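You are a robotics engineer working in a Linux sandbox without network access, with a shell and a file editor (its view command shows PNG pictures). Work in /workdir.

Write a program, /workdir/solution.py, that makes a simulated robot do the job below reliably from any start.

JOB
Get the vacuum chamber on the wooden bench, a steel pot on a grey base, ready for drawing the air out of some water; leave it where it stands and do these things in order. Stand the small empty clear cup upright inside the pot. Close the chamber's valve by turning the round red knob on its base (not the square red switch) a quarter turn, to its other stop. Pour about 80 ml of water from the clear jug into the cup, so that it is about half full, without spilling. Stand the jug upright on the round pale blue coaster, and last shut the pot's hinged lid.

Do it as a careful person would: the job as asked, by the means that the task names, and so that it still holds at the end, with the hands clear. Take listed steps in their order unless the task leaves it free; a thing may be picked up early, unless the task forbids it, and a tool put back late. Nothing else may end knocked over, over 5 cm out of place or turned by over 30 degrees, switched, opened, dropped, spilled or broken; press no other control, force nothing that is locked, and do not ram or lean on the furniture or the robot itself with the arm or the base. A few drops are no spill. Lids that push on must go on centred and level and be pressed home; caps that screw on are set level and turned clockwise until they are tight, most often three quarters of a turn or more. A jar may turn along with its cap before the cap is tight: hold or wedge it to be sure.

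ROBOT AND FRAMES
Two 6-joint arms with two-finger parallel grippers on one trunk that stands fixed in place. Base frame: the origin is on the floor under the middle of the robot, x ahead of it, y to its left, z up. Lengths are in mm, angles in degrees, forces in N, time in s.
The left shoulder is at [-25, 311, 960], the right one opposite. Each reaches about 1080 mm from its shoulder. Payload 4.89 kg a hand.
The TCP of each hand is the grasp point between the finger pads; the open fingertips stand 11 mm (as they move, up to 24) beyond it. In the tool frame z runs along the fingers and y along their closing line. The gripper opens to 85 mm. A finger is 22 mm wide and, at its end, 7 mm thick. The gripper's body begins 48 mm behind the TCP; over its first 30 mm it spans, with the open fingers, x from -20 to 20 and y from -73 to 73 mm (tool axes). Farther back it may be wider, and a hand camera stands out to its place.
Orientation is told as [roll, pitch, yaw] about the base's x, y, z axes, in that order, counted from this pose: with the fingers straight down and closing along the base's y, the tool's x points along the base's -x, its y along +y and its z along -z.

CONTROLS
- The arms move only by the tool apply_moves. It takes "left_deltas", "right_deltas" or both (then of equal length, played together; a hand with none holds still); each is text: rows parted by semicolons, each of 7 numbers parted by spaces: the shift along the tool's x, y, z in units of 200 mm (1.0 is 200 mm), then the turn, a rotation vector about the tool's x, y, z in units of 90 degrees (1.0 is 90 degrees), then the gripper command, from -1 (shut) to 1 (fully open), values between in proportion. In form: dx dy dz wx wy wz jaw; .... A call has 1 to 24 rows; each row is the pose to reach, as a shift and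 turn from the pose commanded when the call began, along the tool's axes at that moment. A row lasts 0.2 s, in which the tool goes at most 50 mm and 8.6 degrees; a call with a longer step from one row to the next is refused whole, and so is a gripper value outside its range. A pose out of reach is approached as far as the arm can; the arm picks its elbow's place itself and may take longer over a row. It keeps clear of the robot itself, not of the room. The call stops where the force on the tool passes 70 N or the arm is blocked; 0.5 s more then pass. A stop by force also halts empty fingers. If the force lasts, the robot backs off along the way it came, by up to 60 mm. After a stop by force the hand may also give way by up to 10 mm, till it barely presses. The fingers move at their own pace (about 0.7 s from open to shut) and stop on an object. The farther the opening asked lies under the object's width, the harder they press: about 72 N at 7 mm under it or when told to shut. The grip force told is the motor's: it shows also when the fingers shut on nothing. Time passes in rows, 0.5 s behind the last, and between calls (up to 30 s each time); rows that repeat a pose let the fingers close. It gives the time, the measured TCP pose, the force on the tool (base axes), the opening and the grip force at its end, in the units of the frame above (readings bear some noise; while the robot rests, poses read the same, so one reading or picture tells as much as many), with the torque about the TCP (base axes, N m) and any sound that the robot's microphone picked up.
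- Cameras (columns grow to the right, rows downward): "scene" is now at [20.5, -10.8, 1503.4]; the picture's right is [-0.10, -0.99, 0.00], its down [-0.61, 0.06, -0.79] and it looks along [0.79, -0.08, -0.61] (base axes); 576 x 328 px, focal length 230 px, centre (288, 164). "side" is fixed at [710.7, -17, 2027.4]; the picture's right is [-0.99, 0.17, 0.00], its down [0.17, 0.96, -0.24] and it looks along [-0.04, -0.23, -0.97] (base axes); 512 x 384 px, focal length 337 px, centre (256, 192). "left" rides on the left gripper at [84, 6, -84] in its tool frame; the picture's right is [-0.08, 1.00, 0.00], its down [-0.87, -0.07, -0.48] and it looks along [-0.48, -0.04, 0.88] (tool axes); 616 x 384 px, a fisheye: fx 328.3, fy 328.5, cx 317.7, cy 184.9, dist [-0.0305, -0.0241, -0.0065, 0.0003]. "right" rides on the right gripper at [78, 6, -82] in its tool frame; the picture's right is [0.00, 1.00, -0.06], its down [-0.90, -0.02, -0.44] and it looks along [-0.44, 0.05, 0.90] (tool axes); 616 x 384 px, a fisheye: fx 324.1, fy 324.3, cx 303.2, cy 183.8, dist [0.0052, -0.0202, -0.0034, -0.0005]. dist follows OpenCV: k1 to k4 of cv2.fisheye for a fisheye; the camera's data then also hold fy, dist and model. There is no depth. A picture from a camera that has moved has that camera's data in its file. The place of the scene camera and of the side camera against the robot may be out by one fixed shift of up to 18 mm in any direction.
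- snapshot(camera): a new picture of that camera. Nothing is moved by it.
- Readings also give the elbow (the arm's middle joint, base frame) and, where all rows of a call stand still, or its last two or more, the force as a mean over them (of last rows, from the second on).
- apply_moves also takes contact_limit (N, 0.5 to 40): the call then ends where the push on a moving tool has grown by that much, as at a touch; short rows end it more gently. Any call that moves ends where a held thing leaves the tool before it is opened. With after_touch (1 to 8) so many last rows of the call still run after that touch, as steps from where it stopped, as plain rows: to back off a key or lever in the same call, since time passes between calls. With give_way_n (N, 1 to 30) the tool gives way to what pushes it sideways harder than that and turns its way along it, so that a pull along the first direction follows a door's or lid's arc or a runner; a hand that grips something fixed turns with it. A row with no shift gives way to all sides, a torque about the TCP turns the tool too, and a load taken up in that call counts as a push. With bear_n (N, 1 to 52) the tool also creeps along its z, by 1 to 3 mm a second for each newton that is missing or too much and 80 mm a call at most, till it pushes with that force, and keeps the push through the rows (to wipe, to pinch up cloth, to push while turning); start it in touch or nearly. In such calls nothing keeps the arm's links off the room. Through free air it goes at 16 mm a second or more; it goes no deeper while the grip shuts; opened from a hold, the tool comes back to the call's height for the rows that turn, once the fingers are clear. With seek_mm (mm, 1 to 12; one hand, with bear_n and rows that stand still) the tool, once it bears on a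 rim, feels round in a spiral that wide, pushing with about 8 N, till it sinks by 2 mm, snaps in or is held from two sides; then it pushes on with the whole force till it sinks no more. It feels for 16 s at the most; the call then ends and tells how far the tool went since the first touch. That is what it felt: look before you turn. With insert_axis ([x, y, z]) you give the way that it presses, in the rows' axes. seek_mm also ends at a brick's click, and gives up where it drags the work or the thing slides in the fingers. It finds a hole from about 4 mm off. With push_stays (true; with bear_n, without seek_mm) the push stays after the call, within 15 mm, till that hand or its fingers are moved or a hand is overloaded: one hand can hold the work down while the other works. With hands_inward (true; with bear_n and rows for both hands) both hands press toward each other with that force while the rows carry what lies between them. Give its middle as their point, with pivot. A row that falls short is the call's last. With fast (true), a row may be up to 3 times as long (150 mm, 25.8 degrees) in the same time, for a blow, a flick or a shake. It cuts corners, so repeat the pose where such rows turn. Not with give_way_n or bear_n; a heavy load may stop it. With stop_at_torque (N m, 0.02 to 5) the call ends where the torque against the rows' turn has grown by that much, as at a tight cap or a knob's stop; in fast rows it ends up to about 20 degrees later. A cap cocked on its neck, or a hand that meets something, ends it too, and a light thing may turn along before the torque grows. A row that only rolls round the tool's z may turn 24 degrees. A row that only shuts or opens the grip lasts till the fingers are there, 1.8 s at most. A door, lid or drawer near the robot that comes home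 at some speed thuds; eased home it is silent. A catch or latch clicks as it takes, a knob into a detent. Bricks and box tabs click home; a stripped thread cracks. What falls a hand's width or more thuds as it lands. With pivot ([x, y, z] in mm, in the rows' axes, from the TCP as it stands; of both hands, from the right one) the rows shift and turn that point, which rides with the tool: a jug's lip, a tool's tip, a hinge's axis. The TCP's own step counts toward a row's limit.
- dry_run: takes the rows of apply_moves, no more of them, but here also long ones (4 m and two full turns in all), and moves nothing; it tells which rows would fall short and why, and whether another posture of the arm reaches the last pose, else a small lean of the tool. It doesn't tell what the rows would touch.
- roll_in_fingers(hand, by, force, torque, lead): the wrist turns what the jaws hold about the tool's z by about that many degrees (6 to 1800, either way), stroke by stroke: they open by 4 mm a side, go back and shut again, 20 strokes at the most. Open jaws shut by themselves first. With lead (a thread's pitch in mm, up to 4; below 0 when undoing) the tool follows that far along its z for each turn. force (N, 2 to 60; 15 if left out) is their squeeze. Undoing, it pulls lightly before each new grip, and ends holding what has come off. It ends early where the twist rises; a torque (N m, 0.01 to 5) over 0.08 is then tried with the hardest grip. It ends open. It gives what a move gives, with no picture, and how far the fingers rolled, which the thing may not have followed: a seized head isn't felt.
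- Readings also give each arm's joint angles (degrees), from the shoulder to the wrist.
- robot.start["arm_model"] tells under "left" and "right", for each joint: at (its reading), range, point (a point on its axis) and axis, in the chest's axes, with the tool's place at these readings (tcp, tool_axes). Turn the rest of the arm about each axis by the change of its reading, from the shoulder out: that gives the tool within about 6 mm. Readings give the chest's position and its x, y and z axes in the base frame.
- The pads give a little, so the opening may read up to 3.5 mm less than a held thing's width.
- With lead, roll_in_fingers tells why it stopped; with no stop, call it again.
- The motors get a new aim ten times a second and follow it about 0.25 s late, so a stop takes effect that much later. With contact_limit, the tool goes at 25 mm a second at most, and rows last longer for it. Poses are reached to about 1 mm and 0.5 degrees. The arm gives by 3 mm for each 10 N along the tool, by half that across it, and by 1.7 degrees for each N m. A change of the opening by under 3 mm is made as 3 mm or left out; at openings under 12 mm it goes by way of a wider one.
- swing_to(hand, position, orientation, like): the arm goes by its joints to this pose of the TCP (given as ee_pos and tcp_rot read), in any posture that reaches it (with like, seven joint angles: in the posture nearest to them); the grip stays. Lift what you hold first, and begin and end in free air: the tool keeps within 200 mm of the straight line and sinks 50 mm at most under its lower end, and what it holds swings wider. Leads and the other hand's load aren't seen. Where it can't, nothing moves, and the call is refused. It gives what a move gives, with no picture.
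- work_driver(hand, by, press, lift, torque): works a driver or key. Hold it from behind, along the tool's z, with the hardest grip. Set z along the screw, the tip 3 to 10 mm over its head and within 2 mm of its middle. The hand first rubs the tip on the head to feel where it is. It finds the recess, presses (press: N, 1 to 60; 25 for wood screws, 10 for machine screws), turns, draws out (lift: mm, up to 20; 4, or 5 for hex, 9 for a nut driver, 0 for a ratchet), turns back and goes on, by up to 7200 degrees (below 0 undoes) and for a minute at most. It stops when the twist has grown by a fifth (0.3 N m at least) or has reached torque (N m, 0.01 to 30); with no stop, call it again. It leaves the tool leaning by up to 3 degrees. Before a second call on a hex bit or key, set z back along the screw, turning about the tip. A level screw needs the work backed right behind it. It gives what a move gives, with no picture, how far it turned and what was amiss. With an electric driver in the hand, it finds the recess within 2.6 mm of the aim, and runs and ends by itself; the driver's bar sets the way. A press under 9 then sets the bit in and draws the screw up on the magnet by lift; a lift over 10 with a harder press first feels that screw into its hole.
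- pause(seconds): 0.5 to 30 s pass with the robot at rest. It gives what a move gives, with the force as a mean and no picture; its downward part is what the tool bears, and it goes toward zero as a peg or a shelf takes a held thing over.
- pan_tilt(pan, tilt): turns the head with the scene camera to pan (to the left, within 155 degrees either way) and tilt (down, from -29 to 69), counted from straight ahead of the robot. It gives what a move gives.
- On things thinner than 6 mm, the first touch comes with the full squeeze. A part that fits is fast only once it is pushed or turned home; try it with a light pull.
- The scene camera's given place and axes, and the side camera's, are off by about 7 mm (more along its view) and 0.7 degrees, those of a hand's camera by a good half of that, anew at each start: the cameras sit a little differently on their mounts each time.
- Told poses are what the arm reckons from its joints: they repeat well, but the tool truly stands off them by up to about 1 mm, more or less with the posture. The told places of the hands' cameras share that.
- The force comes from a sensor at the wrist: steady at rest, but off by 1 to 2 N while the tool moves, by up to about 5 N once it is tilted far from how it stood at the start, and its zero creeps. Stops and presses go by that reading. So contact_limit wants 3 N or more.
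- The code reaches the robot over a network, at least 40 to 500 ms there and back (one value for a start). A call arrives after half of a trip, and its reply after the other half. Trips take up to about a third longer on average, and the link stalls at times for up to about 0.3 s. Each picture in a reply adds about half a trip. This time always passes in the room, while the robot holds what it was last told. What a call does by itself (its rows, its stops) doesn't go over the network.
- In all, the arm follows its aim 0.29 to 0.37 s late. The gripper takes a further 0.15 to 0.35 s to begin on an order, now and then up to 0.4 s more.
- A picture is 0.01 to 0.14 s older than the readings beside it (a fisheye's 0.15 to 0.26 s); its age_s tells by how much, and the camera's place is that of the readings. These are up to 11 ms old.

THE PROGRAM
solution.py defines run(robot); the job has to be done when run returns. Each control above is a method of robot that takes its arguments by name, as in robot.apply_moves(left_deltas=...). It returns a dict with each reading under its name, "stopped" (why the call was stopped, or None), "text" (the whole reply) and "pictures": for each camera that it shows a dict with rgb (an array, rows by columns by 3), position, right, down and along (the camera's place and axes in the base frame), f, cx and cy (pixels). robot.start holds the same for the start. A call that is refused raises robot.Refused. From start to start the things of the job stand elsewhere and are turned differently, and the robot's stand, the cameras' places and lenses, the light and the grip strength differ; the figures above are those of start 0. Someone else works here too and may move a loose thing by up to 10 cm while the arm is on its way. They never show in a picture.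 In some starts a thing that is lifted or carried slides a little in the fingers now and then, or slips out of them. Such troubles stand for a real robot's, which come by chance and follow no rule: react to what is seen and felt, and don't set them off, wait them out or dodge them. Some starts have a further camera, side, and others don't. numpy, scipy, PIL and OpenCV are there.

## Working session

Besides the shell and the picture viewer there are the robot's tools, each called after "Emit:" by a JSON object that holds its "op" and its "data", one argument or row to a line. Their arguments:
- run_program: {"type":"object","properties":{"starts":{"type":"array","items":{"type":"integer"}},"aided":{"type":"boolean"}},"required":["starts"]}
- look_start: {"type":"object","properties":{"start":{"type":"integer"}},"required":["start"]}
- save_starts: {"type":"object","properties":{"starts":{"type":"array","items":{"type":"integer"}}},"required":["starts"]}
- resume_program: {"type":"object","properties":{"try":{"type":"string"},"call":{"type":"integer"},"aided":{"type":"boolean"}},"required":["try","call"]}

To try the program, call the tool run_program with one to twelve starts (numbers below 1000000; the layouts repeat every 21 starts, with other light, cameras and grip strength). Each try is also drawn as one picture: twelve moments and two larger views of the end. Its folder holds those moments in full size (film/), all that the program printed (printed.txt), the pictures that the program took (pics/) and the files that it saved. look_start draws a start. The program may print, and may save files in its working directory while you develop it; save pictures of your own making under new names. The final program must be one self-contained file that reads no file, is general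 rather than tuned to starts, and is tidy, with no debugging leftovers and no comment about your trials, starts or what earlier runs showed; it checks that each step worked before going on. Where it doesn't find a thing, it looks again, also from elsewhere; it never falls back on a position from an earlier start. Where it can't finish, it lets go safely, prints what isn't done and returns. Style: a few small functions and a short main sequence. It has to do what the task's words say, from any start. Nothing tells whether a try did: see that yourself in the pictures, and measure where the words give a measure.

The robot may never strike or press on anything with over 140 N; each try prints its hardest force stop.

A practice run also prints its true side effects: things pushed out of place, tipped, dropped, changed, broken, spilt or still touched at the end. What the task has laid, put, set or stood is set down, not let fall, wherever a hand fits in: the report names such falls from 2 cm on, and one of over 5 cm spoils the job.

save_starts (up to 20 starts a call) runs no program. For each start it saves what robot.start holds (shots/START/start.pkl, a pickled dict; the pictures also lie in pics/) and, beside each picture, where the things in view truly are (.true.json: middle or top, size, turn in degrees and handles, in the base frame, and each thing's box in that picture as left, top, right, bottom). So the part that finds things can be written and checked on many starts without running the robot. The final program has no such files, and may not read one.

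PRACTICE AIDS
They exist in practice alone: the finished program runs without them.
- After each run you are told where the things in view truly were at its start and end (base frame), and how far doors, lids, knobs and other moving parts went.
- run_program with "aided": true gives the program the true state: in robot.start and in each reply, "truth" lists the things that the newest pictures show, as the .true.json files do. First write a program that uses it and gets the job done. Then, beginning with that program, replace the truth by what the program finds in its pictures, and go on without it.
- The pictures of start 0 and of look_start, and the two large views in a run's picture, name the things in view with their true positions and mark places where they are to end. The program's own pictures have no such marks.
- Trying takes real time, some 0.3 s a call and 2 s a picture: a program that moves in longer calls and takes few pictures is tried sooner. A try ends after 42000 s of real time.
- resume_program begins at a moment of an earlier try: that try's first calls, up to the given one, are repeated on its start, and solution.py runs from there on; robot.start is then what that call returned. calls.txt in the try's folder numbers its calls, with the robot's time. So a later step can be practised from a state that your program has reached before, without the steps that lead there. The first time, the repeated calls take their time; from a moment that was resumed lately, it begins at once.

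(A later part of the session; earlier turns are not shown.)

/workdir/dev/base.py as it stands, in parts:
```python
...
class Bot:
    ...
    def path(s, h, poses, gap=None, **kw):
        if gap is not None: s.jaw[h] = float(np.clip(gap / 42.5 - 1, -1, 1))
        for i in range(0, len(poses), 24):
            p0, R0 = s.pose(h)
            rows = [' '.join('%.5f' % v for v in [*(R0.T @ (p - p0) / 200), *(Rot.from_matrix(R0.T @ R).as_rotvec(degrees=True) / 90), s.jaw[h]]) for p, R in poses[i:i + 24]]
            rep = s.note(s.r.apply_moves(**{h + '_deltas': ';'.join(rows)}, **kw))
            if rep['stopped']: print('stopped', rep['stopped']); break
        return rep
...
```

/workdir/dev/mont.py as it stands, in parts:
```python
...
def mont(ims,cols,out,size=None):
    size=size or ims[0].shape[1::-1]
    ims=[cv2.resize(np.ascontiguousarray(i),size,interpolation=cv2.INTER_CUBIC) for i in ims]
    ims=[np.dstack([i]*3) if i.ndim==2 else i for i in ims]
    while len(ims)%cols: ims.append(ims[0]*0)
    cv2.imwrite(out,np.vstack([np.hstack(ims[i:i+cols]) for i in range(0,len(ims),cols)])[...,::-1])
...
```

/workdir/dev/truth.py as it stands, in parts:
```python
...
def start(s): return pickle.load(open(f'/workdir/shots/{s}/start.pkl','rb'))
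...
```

```bash
cd /workdir; ls; ls dev src runs; cat src/10_head.py src/20_arm.py
```

```text
dev
pics
runs
shots
solution.py
src
start0
dev:
a.png
base.py
e1.py
e2.py
e3.py
e4.py
e5.py
feas.py
feas2.py
m0.png
m1.png
mont.py
rect.py
truth.py

runs:
003_start9
004_start9
005_start9
006_start9
007_start13
007_start9
008_start13
008_start9
009_start13

src:
10_head.py
20_arm.py
"""Gets the vacuum chamber ready: cup into the pot, valve shut, water poured, jug on its coaster, lid shut.

Lengths are in mm and angles in degrees. A pose is a 4 x 4 matrix in the base frame. The frame of a thing
lies on the bench under its axis; its x points to the hinge (chamber) or to the spout (jug).
"""
from itertools import product

import cv2
import numpy as np
from scipy.ndimage import gaussian_filter1d, maximum_filter
from scipy.optimize import least_squares
from scipy.spatial.distance import cdist
from scipy.spatial.transform import Rotation

# The things' shapes, each in its own frame.
POT_RADIUS, POT_TOP, POT_FLOOR = 76.0, 155.0, 56.0
KNOB, SWITCH = np.array([-120.0, -68.0, 25.0]), np.array([-122.0, 69.0, 21.0])
HINGE, LID_FACE = np.array([90.0, 0.0, 157.0]), 7.0
CUP_RADIUS, CUP_TOP = 32.0, 70.0
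JUG_TOP = 168.0
LIP = np.array([48.0, 0.0, JUG_TOP])
COASTER_RADIUS, COASTER_TOP = 45.0, 8.0

# The right arm; the left one is its mirror image.
SHOULDER = np.array([60.0, -420.0, 960.0])
UPPER_ARM, FOREARM, WRIST_ASIDE, WRIST_LINK, TOOL_LENGTH = 425.0, 392.0, 134.0, 100.0, 242.0
JOINT_MIN, JOINT_MAX = np.array([-165, -80, 8, -60, 15, -172]), np.array([165, 105, 155, 268, 165, 172])

X, Y, Z = np.eye(3)
COMPASS = np.arange(-180, 180, 15)


class Failed(Exception):
    """A step can't be finished."""


# ---------------------------------------------------------------- geometry

def unit(v):
    return v / np.linalg.norm(v, axis=-1, keepdims=True)


def shift(v):
    pose = np.eye(4)
    pose[:3, 3] = v
    return pose


def turn(axis, angle):
    pose = np.eye(4)
    pose[:3, :3] = cv2.Rodrigues(axis * np.radians(angle))[0]
    return pose


def spot(frame, points):
    """Points of a frame, in the base frame."""
    return np.asarray(points) @ frame[:3, :3].T + frame[:3, 3]


def bearing(v):
    return np.degrees(np.arctan2(v[1], v[0]))


def pointing(heading, lean):
    """The tool with its fingers leaning from straight down toward the heading, its camera behind them."""
    return turn(Z, heading) @ turn(Y, 180 - lean)


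def circle(radius, height, count=72):
    angle = np.linspace(0, 2 * np.pi, count, endpoint=False)
    return np.c_[radius * np.cos(angle), radius * np.sin(angle), np.full(count, height)]


def stepped(poses, stride, swivel):
    """The way through the poses, in even steps of at most stride (mm) and swivel (degrees)."""
    poses = np.array(poses)
    shifts = np.diff(poses[:, :3, 3], axis=0)
    turns = Rotation.from_matrix(poses[1:, :3, :3] @ poses[:-1, :3, :3].transpose(0, 2, 1)).as_rotvec()
    cost = np.maximum(np.linalg.norm(shifts, axis=1) / stride, np.linalg.norm(turns, axis=1) / np.radians(swivel))
    total = np.r_[0, np.cumsum(cost + 1e-6)]
    at = np.interp(np.linspace(0, total[-1], int(np.ceil(total[-1])) + 1)[1:], total, np.arange(len(poses)))
    leg = np.minimum(at.astype(int), len(shifts) - 1)
    part, steps = (at - leg)[:, None], poses[leg]
    steps[:, :3, 3] += shifts[leg] * part
    steps[:, :3, :3] = Rotation.from_rotvec(turns[leg] * part).as_matrix() @ steps[:, :3, :3]
    return steps


# ---------------------------------------------------------------- reach and clearance

def joints_for(side, poses):
    """The joint angles that reach the poses with the elbow up. Out of reach, the elbow comes out straight."""
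    tool_x, tool_z, tcp = (poses[:, :3, k] * [1, side, 1] for k in (0, 2, 3))
    wrist = tcp - TOOL_LENGTH * tool_z - SHOULDER
    far = np.maximum(np.hypot(wrist[:, 0], wrist[:, 1]), WRIST_ASIDE)
    pan = np.arctan2(wrist[:, 1], wrist[:, 0]) - np.arcsin(WRIST_ASIDE / far)
    ahead = np.c_[np.cos(pan), np.sin(pan), 0 * pan]
    aside = np.cross(Z, ahead)
    link = unit(np.cross(tool_z, aside))
    out, up = ((wrist - WRIST_LINK * link) * ahead).sum(1), (wrist - WRIST_LINK * link)[:, 2]
    elbow = np.arccos(np.clip((out ** 2 + up ** 2 - UPPER_ARM ** 2 - FOREARM ** 2) / (2 * UPPER_ARM * FOREARM), -1, 1))
    lift = np.arctan2(out, up) - np.arctan2(FOREARM * np.sin(elbow), UPPER_ARM + FOREARM * np.cos(elbow))
    pitch = np.arctan2(link[:, 2], (link * ahead).sum(1))
    bend = np.arccos((tool_z * aside).sum(1))
    roll = np.arctan2((np.cross(tool_x, link) * tool_z).sum(1), -(tool_x * link).sum(1))
    return np.degrees(np.c_[pan, lift, elbow, lift + elbow + pitch, bend, roll])


def arm_at(side, joints):
    """The tool's poses at these joint angles, and the middles of balls that cover the arm up to the wrist."""
    pan, lift, elbow, nod, bend, roll = np.radians(joints).T
    ahead = np.c_[np.cos(pan), np.sin(pan), 0 * pan]
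    aside = np.cross(Z, ahead)
    upper, fore = (np.sin(a)[:, None] * ahead + np.cos(a)[:, None] * Z for a in (lift, lift + elbow))
    wrist = Rotation.from_euler('ZYX', np.c_[pan, lift + elbow - nod, np.pi / 2 - bend])
    axes = (wrist * Rotation.from_rotvec(-roll[:, None] * Z)).as_matrix() * [-1, 1, -1]
    knee = SHOULDER + UPPER_ARM * upper
    corner = knee + FOREARM * fore + WRIST_ASIDE * aside
    middle = corner + WRIST_LINK * wrist.apply(X)
    balls = [SHOULDER + WRIST_ASIDE * aside + k * upper for k in np.linspace(0, UPPER_ARM, 7)]
    balls += [knee + k * fore for k in np.linspace(0, FOREARM, 7)]
    balls += [corner - 65 * aside, corner - 15 * wrist.apply(X), (corner + middle) / 2, middle - 15 * axes[:, :, 2]]
    poses = np.tile(np.eye(4), (len(pan), 1, 1))
    poses[:, :3, :3], poses[:, :3, 3] = axes, middle + TOOL_LENGTH * axes[:, :, 2]
    mirror = np.diag([1, side, 1, 1])
    return mirror @ poses @ mirror, np.stack(balls, 1) * [1, side, 1]


def hand_balls(gap):
    """Balls (x, y, z, radius) in the tool frame that cover the hand behind its finger pads."""
    fingers = [(0, way * y, z, r) for way in (-1, 1)
               for y, z, r in [(gap / 2 + 4, -12, 11), (gap / 4 + 36, -42, 17), (50, -66, 20)]]
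    body = [(0, 0, -64, 22)] + [(0, 0, z, 40) for z in (-110, -145, -180, -215)]
    return np.array(fingers + body + [(90, 6, -97, 24), (60, 3, -112, 12), (-48, 0, -120, 28)], float)


def balls_at(poses, balls):
    """Balls that ride with a frame, at each of its poses."""
    middles = np.einsum('nij,bj->nbi', poses[:, :3, :3], balls[:, :3]) + poses[:, None, :3, 3]
    return np.dstack([middles, np.broadcast_to(balls[:, 3], middles.shape[:2])])


def block(frame, top, length=0.0, width=0.0, radius=0.0, hollow=False):
    """An upright block with rounded corners, as a function that gives points' distances from it."""
    def distance(points):
        local = (points - frame[:3, 3]) @ frame[:3, :3]
        over = np.abs(local[..., :2]) - [length / 2, width / 2]
        flat = np.linalg.norm(np.maximum(over, 0), axis=-1) + np.minimum(over.max(-1), 0) - radius
        flat, high = np.abs(flat) - 2 if hollow else flat, local[..., 2] - top
        return np.hypot(np.maximum(flat, 0), np.maximum(high, 0)) + np.minimum(np.maximum(flat, high), 0)
    return distance


def cluster(balls):
    """A set of balls, as a function that gives points' distances from it."""
    balls = balls.reshape(-1, 4)
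    return lambda points: (cdist(points.reshape(-1, 3), balls[:, :3]) - balls[:, 3]).min(1).reshape(points.shape[:-1])


def clearance(balls, obstacles):
    return np.min([(distance(balls[..., :3]) - balls[..., 3]).min(-1) for distance in obstacles], axis=0)


def chamber_blocks(chamber):
    """The bench, the chamber's base, its pot and its open lid."""
    return [block(chamber, 0, 9000, 9000), block(chamber @ shift(-8 * X), 50, 204, 200),
            block(chamber, POT_TOP, radius=POT_RADIUS - 1, hollow=True),
            block(chamber @ shift(102 * X), 305, 26, 176), block(chamber @ shift(102 * X), 335, 26, 110)]
```

```bash
cd /workdir; cat dev/base.py dev/truth.py dev/mont.py dev/rect.py; cat dev/feas2.py
```

```text
import numpy as np, cv2, pickle
from scipy.spatial.transform import Rotation as Rot
DOWN = np.diag([-1.0, 1.0, -1.0])
UP = np.array([0, 0, 1.0])
def unit(v):
    v = np.asarray(v, float); return v / np.linalg.norm(v, axis=-1, keepdims=True)
def turn(axis, deg): return Rot.from_rotvec(unit(axis) * np.radians(deg)).as_matrix()
def heading(deg): return np.array([np.cos(np.radians(deg)), np.sin(np.radians(deg)), 0.0])
def tool(az, tilt, roll=0):
    """fingers point along azimuth az, tilt from straight down; roll 0: camera below/behind, 180: camera on top"""
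    return turn(UP, az) @ turn([0, 1, 0], -tilt) @ DOWN @ turn(UP, roll)
def project(pic, P):
    d = np.asarray(P, float) - pic['position']
    x, y, z = d @ pic['right'], d @ pic['down'], d @ pic['along']
    if pic.get('model') == 'fisheye':
        r = np.hypot(x, y) + 1e-9; t = np.arctan2(r, z); k = pic['dist']; t2 = t * t
        s = t * (1 + t2 * (k[0] + t2 * (k[1] + t2 * (k[2] + t2 * k[3])))) / r
    else: s = 1 / np.maximum(z, 1e-6)
    return np.stack([pic['cx'] + pic['f'] * x * s, pic['cy'] + pic.get('fy', pic['f']) * y * s], -1)
def rays(pic, uv):
    uv = np.asarray(uv, float)
    x = (uv[..., 0] - pic['cx']) / pic['f']; y = (uv[..., 1] - pic['cy']) / pic.get('fy', pic['f'])
    z = np.ones_like(x)
    if pic.get('model') == 'fisheye':
        r = np.hypot(x, y) + 1e-9; T = np.linspace(0, 1.3, 300); k = pic['dist']
        t = np.interp(r, T * (1 + k[0]*T**2 + k[1]*T**4 + k[2]*T**6 + k[3]*T**8), T)
        x, y, z = x * np.sin(t) / r, y * np.sin(t) / r, np.cos(t)
    return unit(x[..., None] * pic['right'] + y[..., None] * pic['down'] + z[..., None] * pic['along'])
def on_plane(pic, uv, z):
    d = rays(pic, uv); return pic['position'] + d * ((z - pic['position'][2]) / d[..., 2])[..., None]
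class Bot:
    def __init__(s, robot):
        s.r = robot; s.last = robot.start; s.jaw = {'left': 1.0, 'right': 1.0}; s.T = {}; s.pics = []
        s.note(robot.start)
    def note(s, rep):
        if 'left_ee_pos' in rep: s.last = rep
        for t in rep.get('truth', []) if not isinstance(rep.get('truth'), dict) else rep['truth']['things']: s.T[t['name']] = t
        return rep
    def pose(s, h):
        return np.array(s.last[h + '_ee_pos']), Rot.from_euler('xyz', s.last[h + '_tcp_rot'], degrees=True).as_matrix() @ DOWN
    def path(s, h, poses, gap=None, **kw):
        if gap is not None: s.jaw[h] = float(np.clip(gap / 42.5 - 1, -1, 1))
        for i in range(0, len(poses), 24):
            p0, R0 = s.pose(h)
            rows = [' '.join('%.5f' % v for v in [*(R0.T @ (p - p0) / 200), *(Rot.from_matrix(R0.T @ R).as_rotvec(degrees=True) / 90), s.jaw[h]]) for p, R in poses[i:i + 24]]
            rep = s.note(s.r.apply_moves(**{h + '_deltas': ';'.join(rows)}, **kw))
            if rep['stopped']: print('stopped', rep['stopped']); break
        return rep
    def move(s, h, p=None, R=None, gap=None, step=40, ang=7, **kw):
        p0, R0 = s.pose(h)
        p = p0 if p is None else np.asarray(p, float); R = R0 if R is None else R
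        w = Rot.from_matrix(R @ R0.T).as_rotvec()
        n = int(max(1, np.ceil(np.linalg.norm(p - p0) / step), np.ceil(np.degrees(np.linalg.norm(w)) / ang)))
        return s.path(h, [(p0 + (p - p0) * t, Rot.from_rotvec(w * t).as_matrix() @ R0) for t in np.arange(1, n + 1) / n], gap, **kw)
    def snap(s, c, tag=''):
        rep = s.note(s.r.snapshot(camera=c)); pic = dict(rep['pictures'][c]); pic['tag'] = tag; pic['cam'] = c
        pic['truth'] = dict(s.T); pic['pose'] = {h: s.pose(h) for h in ('left', 'right')}
        s.pics.append(pic); return pic
    def dump(s): pickle.dump(s.pics, open('pics.pkl', 'wb'))
def show(rep, h, tag=''):
    print(tag, 't', rep['time'], rep[h+'_ee_pos'], rep[h+'_tcp_rot'], 'F', rep.get(h+'_mean force') or rep[h+'_force'], 'T', rep[h+'_wrist_torque'], 'gap', rep[h+'_finger_gap'], rep[h+'_grasp_force'], {k: str(v)[:100] for k, v in rep.items() if not k.startswith(('left_', 'right_', 'chest', 'head', 'left joints', 'right joints')) and k not in ('text', 'time', 'stopped', 'truth', 'pictures')})
import json,glob,pickle
def truth(s):
    T={}
    for f in glob.glob(f'/workdir/shots/{s}/pics/*.true.json'):
        for t in json.load(open(f))['things']: T[t['name']]=t
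    return T
def start(s): return pickle.load(open(f'/workdir/shots/{s}/start.pkl','rb'))
if __name__=='__main__':
  for n in ['mixing cup','vacuum chamber pot','vacuum chamber vent valve dial','water jug','resin coaster','vacuum chamber lid']:
    print(n)
    for s in range(40):
        t=truth(s).get(n)
        print(s,{k:v for k,v in t.items() if k not in('name','box','moves')} if t else None)
import sys,pickle,cv2,numpy as np
def mont(ims,cols,out,size=None):
    size=size or ims[0].shape[1::-1]
    ims=[cv2.resize(np.ascontiguousarray(i),size,interpolation=cv2.INTER_CUBIC) for i in ims]
    ims=[np.dstack([i]*3) if i.ndim==2 else i for i in ims]
    while len(ims)%cols: ims.append(ims[0]*0)
    cv2.imwrite(out,np.vstack([np.hstack(ims[i:i+cols]) for i in range(0,len(ims),cols)])[...,::-1])
if __name__=='__main__':
    P=pickle.load(open(sys.argv[1]+'/pics.pkl','rb'))
    idx=[int(a) for a in sys.argv[3:]] or range(len(P))
    cols=int(sys.argv[2]); w=min(1232,1848//cols)
    mont([P[i]['rgb'] for i in idx],cols,'/workdir/dev/a.png',(w,w*384//616))
import sys; sys.path.insert(0,'/workdir/dev')
from base import *
from mont import mont
def rect(pic,o,u,v,ur,vr,s=4,grid=10):
    U,V=np.meshgrid(np.arange(ur[0],ur[1],1/s),np.arange(vr[1],vr[0],-1/s))
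    P=np.array(o)+U[...,None]*np.array(u)+V[...,None]*np.array(v)
    m=project(pic,P).astype(np.float32)-0.5
    im=cv2.remap(pic['rgb'],m[...,0],m[...,1],cv2.INTER_CUBIC)
    if grid:
      for a in range(int(np.ceil(ur[0]/grid))*grid,ur[1],grid):
        for b in range(int(np.ceil(vr[0]/grid))*grid,vr[1],grid):
            cv2.circle(im,(int((a-ur[0])*s),int((vr[1]-b)*s)),2 if a%50==0 and b%50==0 else 1,(0,255,0) if a and b else (255,0,0),-1)
    return im
exec(open('/workdir/dev/feas.py').read().split("if __name__")[0])
GR={0:(53,141),15:(58,138),30:(62,135),45:(65,130),60:(70,126),75:(80,112)}
H=list(range(-105,106,15))
for s in [0,2,7,11,12,13,18,19]:
    C,cup,jug,co=frames(s); obs=chamber_blocks(C); back=block(C@shift(620*X+700*Y),280,1000,1100)
    print('--',s,' '*14,' '.join('%4d'%h for h in H))
    for side,lean in product((1,-1),GR):
      r=[];A=[]
      for roll in (0,180):
        G=shift([-GR[lean][0],0,GR[lean][1]])@pointing(0,lean)@turn(Z,roll)
        A.append(best(side,[()],lambda:[jug@G@shift(-60*Z),jug@G,jug@shift(40*Z)@G],obs+[back],35)[0])
        j,c=ease(side,[[C@turn(Z,h)@shift([-8,0,167+70/np.tan(np.radians(t))])@turn(Y,t)@shift(-LIP)@G for t in(45,55,70,78)] for h in H],obs+[back],17)
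        r.append(np.minimum(j,c))
      r=np.max(r,0)
      if r.max()>0: print('%2d %2d grasp %5d  '%(side,lean,max(A)),' '.join('%4d'%v if v>0 else '   .' for v in r))
```

```bash
cd /workdir; cat dev/feas.py; cat dev/e4.py dev/e5.py; cat dev/e2.py
```

```text
import sys,time; sys.path.insert(0,'/workdir/dev')
from truth import truth
for f in ['10_head','20_arm']: exec(open(f'/workdir/src/{f}.py').read())
def P(p,r):
    T=shift(p); T[:3,:3]=Rotation.from_euler('xyz',r,degrees=True).as_matrix()@np.diag([-1,1,-1]); return T[None]
for s,T in [(-1,P([504.7,393.5,949.8],[0.2,-59.1,-0.3])),(1,P([755.1,-142.7,1119.9],[0,-49.8,90.2]))]:
    q=joints_for(s,T); print(q.round(1), np.abs(arm_at(s,q)[0]-T).max())
def frames(s):
    T=truth(s); z=T['mixing cup']['foot_top_z'][0]
    fr=lambda p,a: shift([p[0],p[1],z])@turn(Z,a)
    return fr(T['vacuum chamber pot']['top'],T['vacuum chamber pot']['yaw']+90),fr(T['mixing cup']['centre'],0),fr(T['water jug']['centre'],T['water jug']['yaw']+180)@shift(22.5*X),fr(T['resin coaster']['centre'],0)
def body(side,poses,gap):
    q=joints_for(side,poses); a=arm_at(side,q)[1]
    return q,np.concatenate([np.dstack([a,np.full(a.shape[:2],55.)]),balls_at(poses,hand_balls(gap))],1)
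def ease(side,ways,obs,gap):
    ways=np.array(ways); n,m=ways.shape[:2]
    q,b=body(side,ways.reshape(-1,4,4),gap)
    jm=np.minimum(q-JOINT_MIN,JOINT_MAX-q).min(1).reshape(n,m).min(1)
    if m>1: jm=np.where(np.abs(np.diff(q.reshape(n,m,6),axis=1)).max((1,2))>120,-99,jm)
    return np.where(jm<0,jm-100,jm),clearance(b,obs).reshape(n,m).min(1)
def best(side,opts,make,obs,gap):
    opts=list(opts); j,c=ease(side,[make(*o) for o in opts],obs,gap); e=np.minimum(j,c); i=e.argmax()
    return e[i],tuple(int(v) for v in opts[i]),int(j[i]),int(c[i])
GR={15:(58,138),30:(62,135),45:(65,130)}
if __name__=='__main__':
  for s in range(21):
    C,cup,jug,co=frames(s); obs=chamber_blocks(C); back=block(C@shift(620*X+700*Y),280,1000,1100)
    print('--',s)
    out=[]
    for side in (1,-1):
      for lean in (0,10,20,25,30,-10,-20,-30):
        a=best(side,product(COMPASS),lambda h:[cup@shift(z*Z)@pointing(h,lean) for z in(55,160)],obs,85)
        b=best(side,product(COMPASS),lambda h:[C@shift(z*Z)@pointing(h,lean) for z in(111,140,180,240)],obs,75)
        out.append((round(min(a[0],b[0],10)-abs(lean)*.05,1),side,lean,a[1:],b[1:]))
    print(' cup',max(out))
    out=[]
    for side in (1,-1):
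        a=best(side,product((20,30,40,50),(-15,0,15)),lambda lean,mid:[C@shift(KNOB-10*X)@turn(X,mid+p)@pointing(0,lean)@shift(-bk*Z) for p,bk in [(25,80),(25,14),(0,14),(-25,14),(-25,80)]],obs,34)
        out.append((round(a[0]),side,a[1:]))
    print(' knob',out)
    out=[]
    for side,lean,roll in product((1,-1),GR,(0,180)):
        G=shift([-GR[lean][0],0,GR[lean][1]])@pointing(0,lean)@turn(Z,roll)
        a=best(side,[()],lambda:[jug@G@shift(-70*Z),jug@G,jug@shift(40*Z)@G],obs+[back],35)
        b=best(side,product(range(-105,106,15)),lambda h:[C@turn(Z,h)@shift([-130,0,40])@G]+[C@turn(Z,h)@shift([-8,0,167+70/np.tan(np.radians(t))])@turn(Y,t)@shift(-LIP)@G for t in(40,55,70,82)],obs+[back],17)
        c=best(side,product(COMPASS),lambda h:[co@turn(Z,h)@G@shift(-70*Z),co@turn(Z,h)@G,co@turn(Z,h)@shift(40*Z)@G],obs+[back],35)
        out.append((round(min(a[0],b[0],c[0])),side,lean,roll,a[2:],b[1:],c[1:]))
    for o in sorted(out)[::-1][:2]: print(' jug',o)
    out=[]
    for side in (1,-1):
        a=best(side,product((-30,0,30),(25,35)),lambda h,lean:[shift(spot(C@shift(HINGE)@turn(Y,t),[-166,0,0])+up*Z)@pointing(h+bearing(C[:,0]),lean)@shift([-11,0,-24]) for t,up in [(105,40),(105,0),(85,0),(45,0),(0,0)]],obs[:3],0)
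        out.append((round(a[0]),side,a[1:]))
    print(' lid',out)
def run(robot):
    b = Bot(robot); T = b.T
    J = lambda: (T['water jug']['centre'], T['water jug']['tilt'], T['water jug']['handles'])
    pot = np.array(T['vacuum chamber pot']['top']); cup = np.array(T['mixing cup']['centre'])
    h = 'right'
    b.move('left', [450, 400, 1250])
    b.move(h, cup + [0, 0, 120]); cup = np.array(T['mixing cup']['centre']); b.move(h, cup + [0, 0, 100]); b.move(h, cup + [0, 0, 22]); b.move(h, gap=59); b.move(h, cup + [0, 0, 220])
    b.move(h, pot + [0, 0, 200]); b.move(h, pot + [0, 0, 58]); b.move(h, gap=75); b.move(h, pot + [0, 0, 150]); b.snap('right', 'empty'); b.move(h, pot + [0, 0, 200])
    b.move('right', pot + [0, -130, 260], tool(80, 35, 0))
    h = 'left'; r, z, tilt = 65, 132, 35
    az = -88
    def pose(th, lip):
        M = turn(heading(az + 90), th)
        return lip + M @ (-heading(az) * (48 + r) + UP * (z - 168)), M @ tool(az, tilt)
    def lip(th): return pot - heading(az) * 8 + UP * (99 + 12 + 70 / np.tan(np.radians(th)))
    for i in range(3):
        b.snap('scene')
        j = T['water jug']; hd = heading(j['yaw']); o = np.array(j['centre']) - hd * 22.5 - UP * 84
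        if j['tilt'] > 3: return
        R = tool(j['yaw'] + 180, tilt); p = o + hd * r + UP * z
        b.move(h, p - R[:, 2] * 90 + UP * 50, R, gap=35); b.move(h, p - R[:, 2] * 60, R)
        b.move(h, p, R, step=15); j0 = J()
        rep = b.move(h, gap=0)
        for q in [(p + UP * 20, R), (p + UP * 60, R), pose(0, pot - heading(az) * 130 + UP * 180)]:
            rep = b.move(h, *q, step=10); print(rep['left_finger_gap'], rep['left_grasp_force'], rep['left_force'], j0, J())
            if rep['stopped']: break
        else: break
    b.move(h, *pose(40, lip(40)), ang=4, step=12)
    seen = 0
    for th in [46, 52, 56] + list(np.arange(58, 84, 1.5)):
        rep = b.path(h, [pose(th, lip(th))]); F = [rep['left_force'][2]]; snd = [k for k in rep if not k.startswith(('left', 'right', 'chest', 'head')) and k not in ('text', 'time', 'stopped', 'truth', 'pictures')]
        if th > 66: b.snap('right', th)
        F += [b.note(robot.pause(seconds=0.5))['left_mean force'][2] for i in range(3)]
        print(th, rep['time'], F, rep['left_wrist_torque'], J(), snd)
        if seen or F[3] - F[1] > 0.06: seen += 1
        if seen > 3: break
    b.snap('left'); print(T['water jug'], T['mixing cup'])
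    for th in [th - 3, 60, 50, 40]:
        b.move(h, *pose(th, lip(th)), ang=3)
    b.move(h, *pose(0, pot - heading(az) * 130 + UP * 200), ang=4, step=12); b.snap('right')
    b.move('right', pot + [0, 0, 150], tool(0, 0, 0)); b.snap('right')
    b.dump()
import time
def run(robot):
    b = Bot(robot); T = b.T; h = 'right'
    az = T['vacuum chamber pot']['yaw'] + 90; f = heading(az); l = heading(az + 90)
    piv = np.array(T['vacuum chamber lid']['pivot'])
    def pt(a, along, out):
        a = np.radians(a); return piv + along * (-f * np.cos(a) + UP * np.sin(a)) + out * (f * np.sin(a) + UP * np.cos(a))
    R = tool(az, 0)
    b.move('left', piv + l * 170 + UP * 260 - f * 60, tool(az - 90, 50))
    b.move(h, pt(95, 162, 22) + UP * 100, R, gap=2); t = time.time(); b.snap('left'); print(time.time() - t)
    show(b.move(h, pt(95, 162, 22) + UP * 24, R, step=5, contact_limit=4), h); b.snap('left')
    a0 = 95
    for a in [85, 70, 55, 40, 20, 5, -1, -3]:
        t = time.time()
        show(b.path(h, [(pt(x, 162, 22 if x > 50 else 20) + UP * 24, R) for x in np.linspace(a0, a, 7)[1:]]), h, a); a0 = a; print(T['vacuum chamber lid']['now'], time.time() - t)
        if T['vacuum chamber lid']['now'] < a - 10: break
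    b.snap('left')
    b.move(h, b.pose(h)[0] + UP * 150); print(T['vacuum chamber lid']); b.snap('left'); b.snap('right')
    b.move(h, R=tool(az + 90, 0), gap=85); b.snap('left')
    b.move(h, gap=17); b.snap('left')
    b.dump()
def show(rep, h, tag=''):
    print(tag, 't', rep['time'], rep[h+'_ee_pos'], rep[h+'_tcp_rot'], 'F', rep[h+'_force'], rep.get(h+'_mean force'), 'T', rep[h+'_wrist_torque'], 'gap', rep[h+'_finger_gap'], rep[h+'_grasp_force'], rep['stopped'], {k: v for k, v in rep.items() if not k.startswith(('left_', 'right_', 'chest', 'head', 'left joints', 'right joints')) and k not in ('text', 'time', 'stopped', 'truth', 'pictures')})
def run(robot):
    b = Bot(robot); T = b.T
    for s in [1,1,1,1,1,1,5,5,5,5,30,30,30,30]:
        rep = robot.pause(seconds=s); print(s, rep['time'], rep['left_mean force'], rep['right_mean force'], rep['left_wrist_torque'])
    pot = np.array(T['vacuum chamber pot']['top']); cup = np.array(T['mixing cup']['centre'])
    az = T['vacuum chamber pot']['yaw'] + 90; f = heading(az); l = heading(az + 90)
    h = 'right'
    b.move('left', [400, 400, 1250])
    b.move(h, cup + [0, 0, 120], tool(az, 0))
    b.move(h, cup + [0, 0, 22]); show(b.move(h, gap=59), h, 'cup')
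    show(b.move(h, cup + [0, 0, 220]), h, 'lift'); b.snap(h)
    b.move(h, pot + [0, 0, 200]); b.snap('side'); b.snap('scene')
    show(b.move(h, pot + [0, 0, 80]), h, 'in')
    show(b.move(h, pot + [0, 0, 50], step=2, contact_limit=4), h, 'down')
    show(b.move(h, gap=75), h, 'open'); b.move(h, pot + [0, 0, 200]); b.snap(h); print(T['mixing cup'])
    k = np.array(T['vacuum chamber vent valve dial']['pivot'])
    def at(psi, back=0):
        R = turn(f, psi) @ tool(az, 30)
        return k - f * 16 - R[:, 2] * (14 + back), R
    b.move(h, pot + [0, 0, 200] - f * 200)
    b.move(h, *at(25, 70), gap=34); b.snap(h)
    for i in range(3):
        show(b.move(h, *at(25), step=4, contact_limit=5), h, 'at knob')
        if i == 0: b.snap(h)
        show(b.move(h, gap=19), h, 'grip')
        for a in range(15, -26, -10):
            rep = b.path(h, [at(x) for x in np.linspace(a + 8, a, 5)]); show(rep, h, f'psi {a}'); print(T['vacuum chamber vent valve dial']['now'])
        show(b.move(h, gap=34), h, 'open'); b.snap(h); print(T['vacuum chamber vent valve dial'])
        if i == 1: break
        b.path(h, [at(x) for x in range(-20, 26, 5)])
    b.move(h, *at(-25, 100)); b.move(h, pot + [0, 0, 200] - f * 200 - l * 200, tool(az, 0))
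    b.dump()
```

```bash
cd /workdir; python3 - <<'E'
import sys; sys.path.insert(0,'dev')
from truth import *; from mont import mont
mont([start(s)['pictures']['scene']['rgb'] for s in range(0,12)],3,'dev/a.png')
E
```

```text
(no output)
```

View /workdir/dev/a.png

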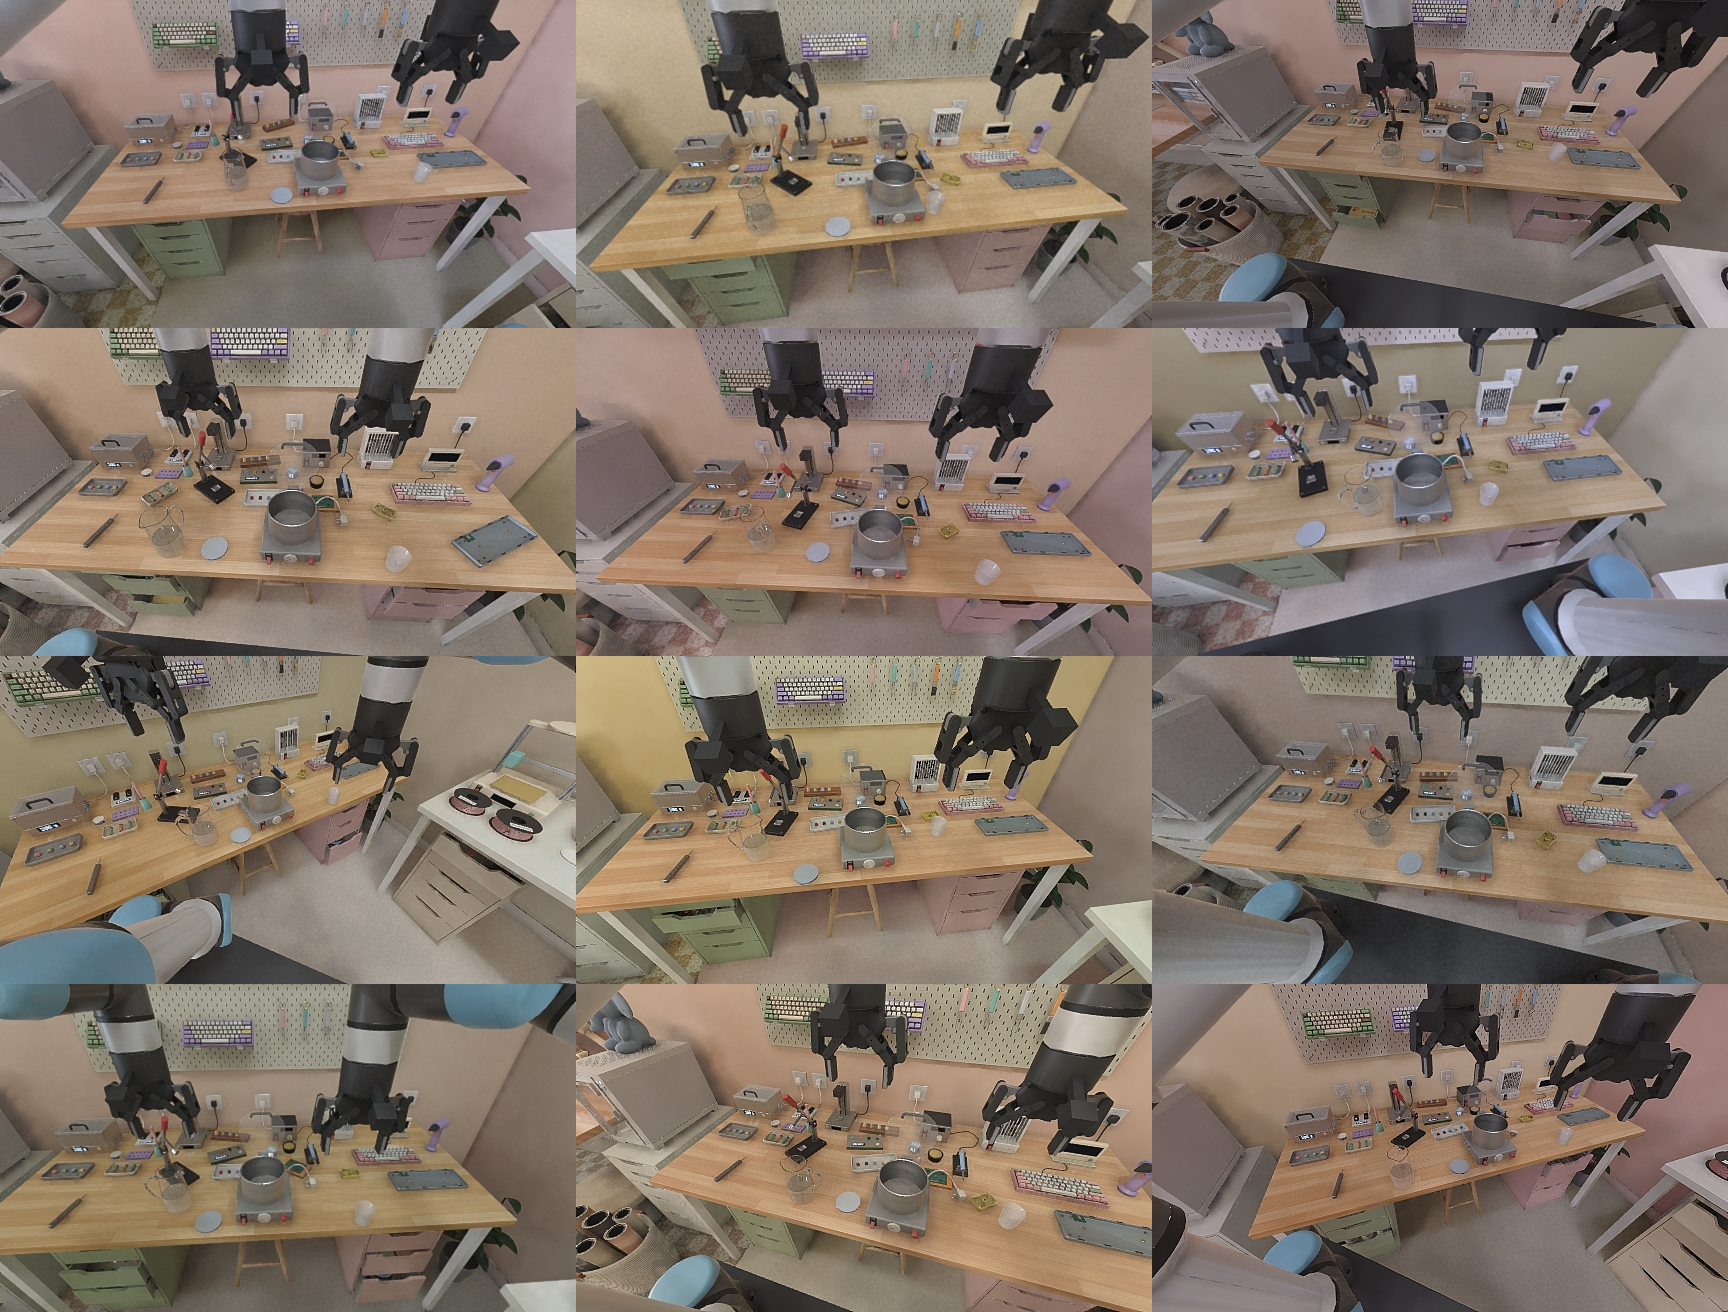

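```bash
cd /workdir; python3 dev/mont.py runs/008_start13 3; cp dev/a.png dev/m0.png; python3 dev/mont.py runs/003_start9 3 ; python3 -c "
import pickle
P=pickle.load(open('runs/003_start9/pics.pkl','rb')); print([(p['cam'],p['tag']) for p in P]); print({k:v for k,v in P[0].items() if k not in ('rgb','truth')}); print(P[0]['truth'].keys())"
```

```text
[('left', ''), ('left', ''), ('left', ''), ('right', ''), ('right', ''), ('right', ''), ('right', ''), ('right', ''), ('right', ''), ('scene', ''), ('side', '')]
{'position': array([ 570.4,  393.5, 1166.9]), 'right': array([-0.0196,  0.9995,  0.0252]), 'down': array([0.9272, 0.0087, 0.3745]), 'along': array([ 0.3741,  0.0307, -0.9268]), 'f': 319.8, 'cx': 309.2, 'cy': 201.9, 'fy': 320.0, 'dist': array([ 0.0034, -0.0223, -0.0063, -0.0005]), 'model': 'fisheye', 'age_s': 0.198, 'tag': '', 'cam': 'left', 'pose': {'left': (array([ 647.6,  394.5, 1086.9]), array([[-9.99998477e-01, -3.04617110e-06, -1.74532571e-03],
       [-2.11758237e-22,  9.99998477e-01, -1.74532837e-03],
       [ 1.74532837e-03, -1.74532571e-03, -9.99996954e-01]])), 'right': (array([ 363.9, -133.8, 1267.4]), array([[-1.,  0.,  0.],
       [ 0.,  1.,  0.],
       [ 0.,  0., -1.]]))}}
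dict_keys(['mixing cup', 'vacuum chamber pot', 'vacuum chamber vent valve dial', 'water jug', 'resin coaster', 'vacuum chamber lid', 'switch opener lever', 'switch opener', 'keyboard switch', 'vacuum chamber pump switch', 'switch tray', 'vacuum chamber', 'rechargeable battery', 'lubing brush', 'hot-swap switch'])
```

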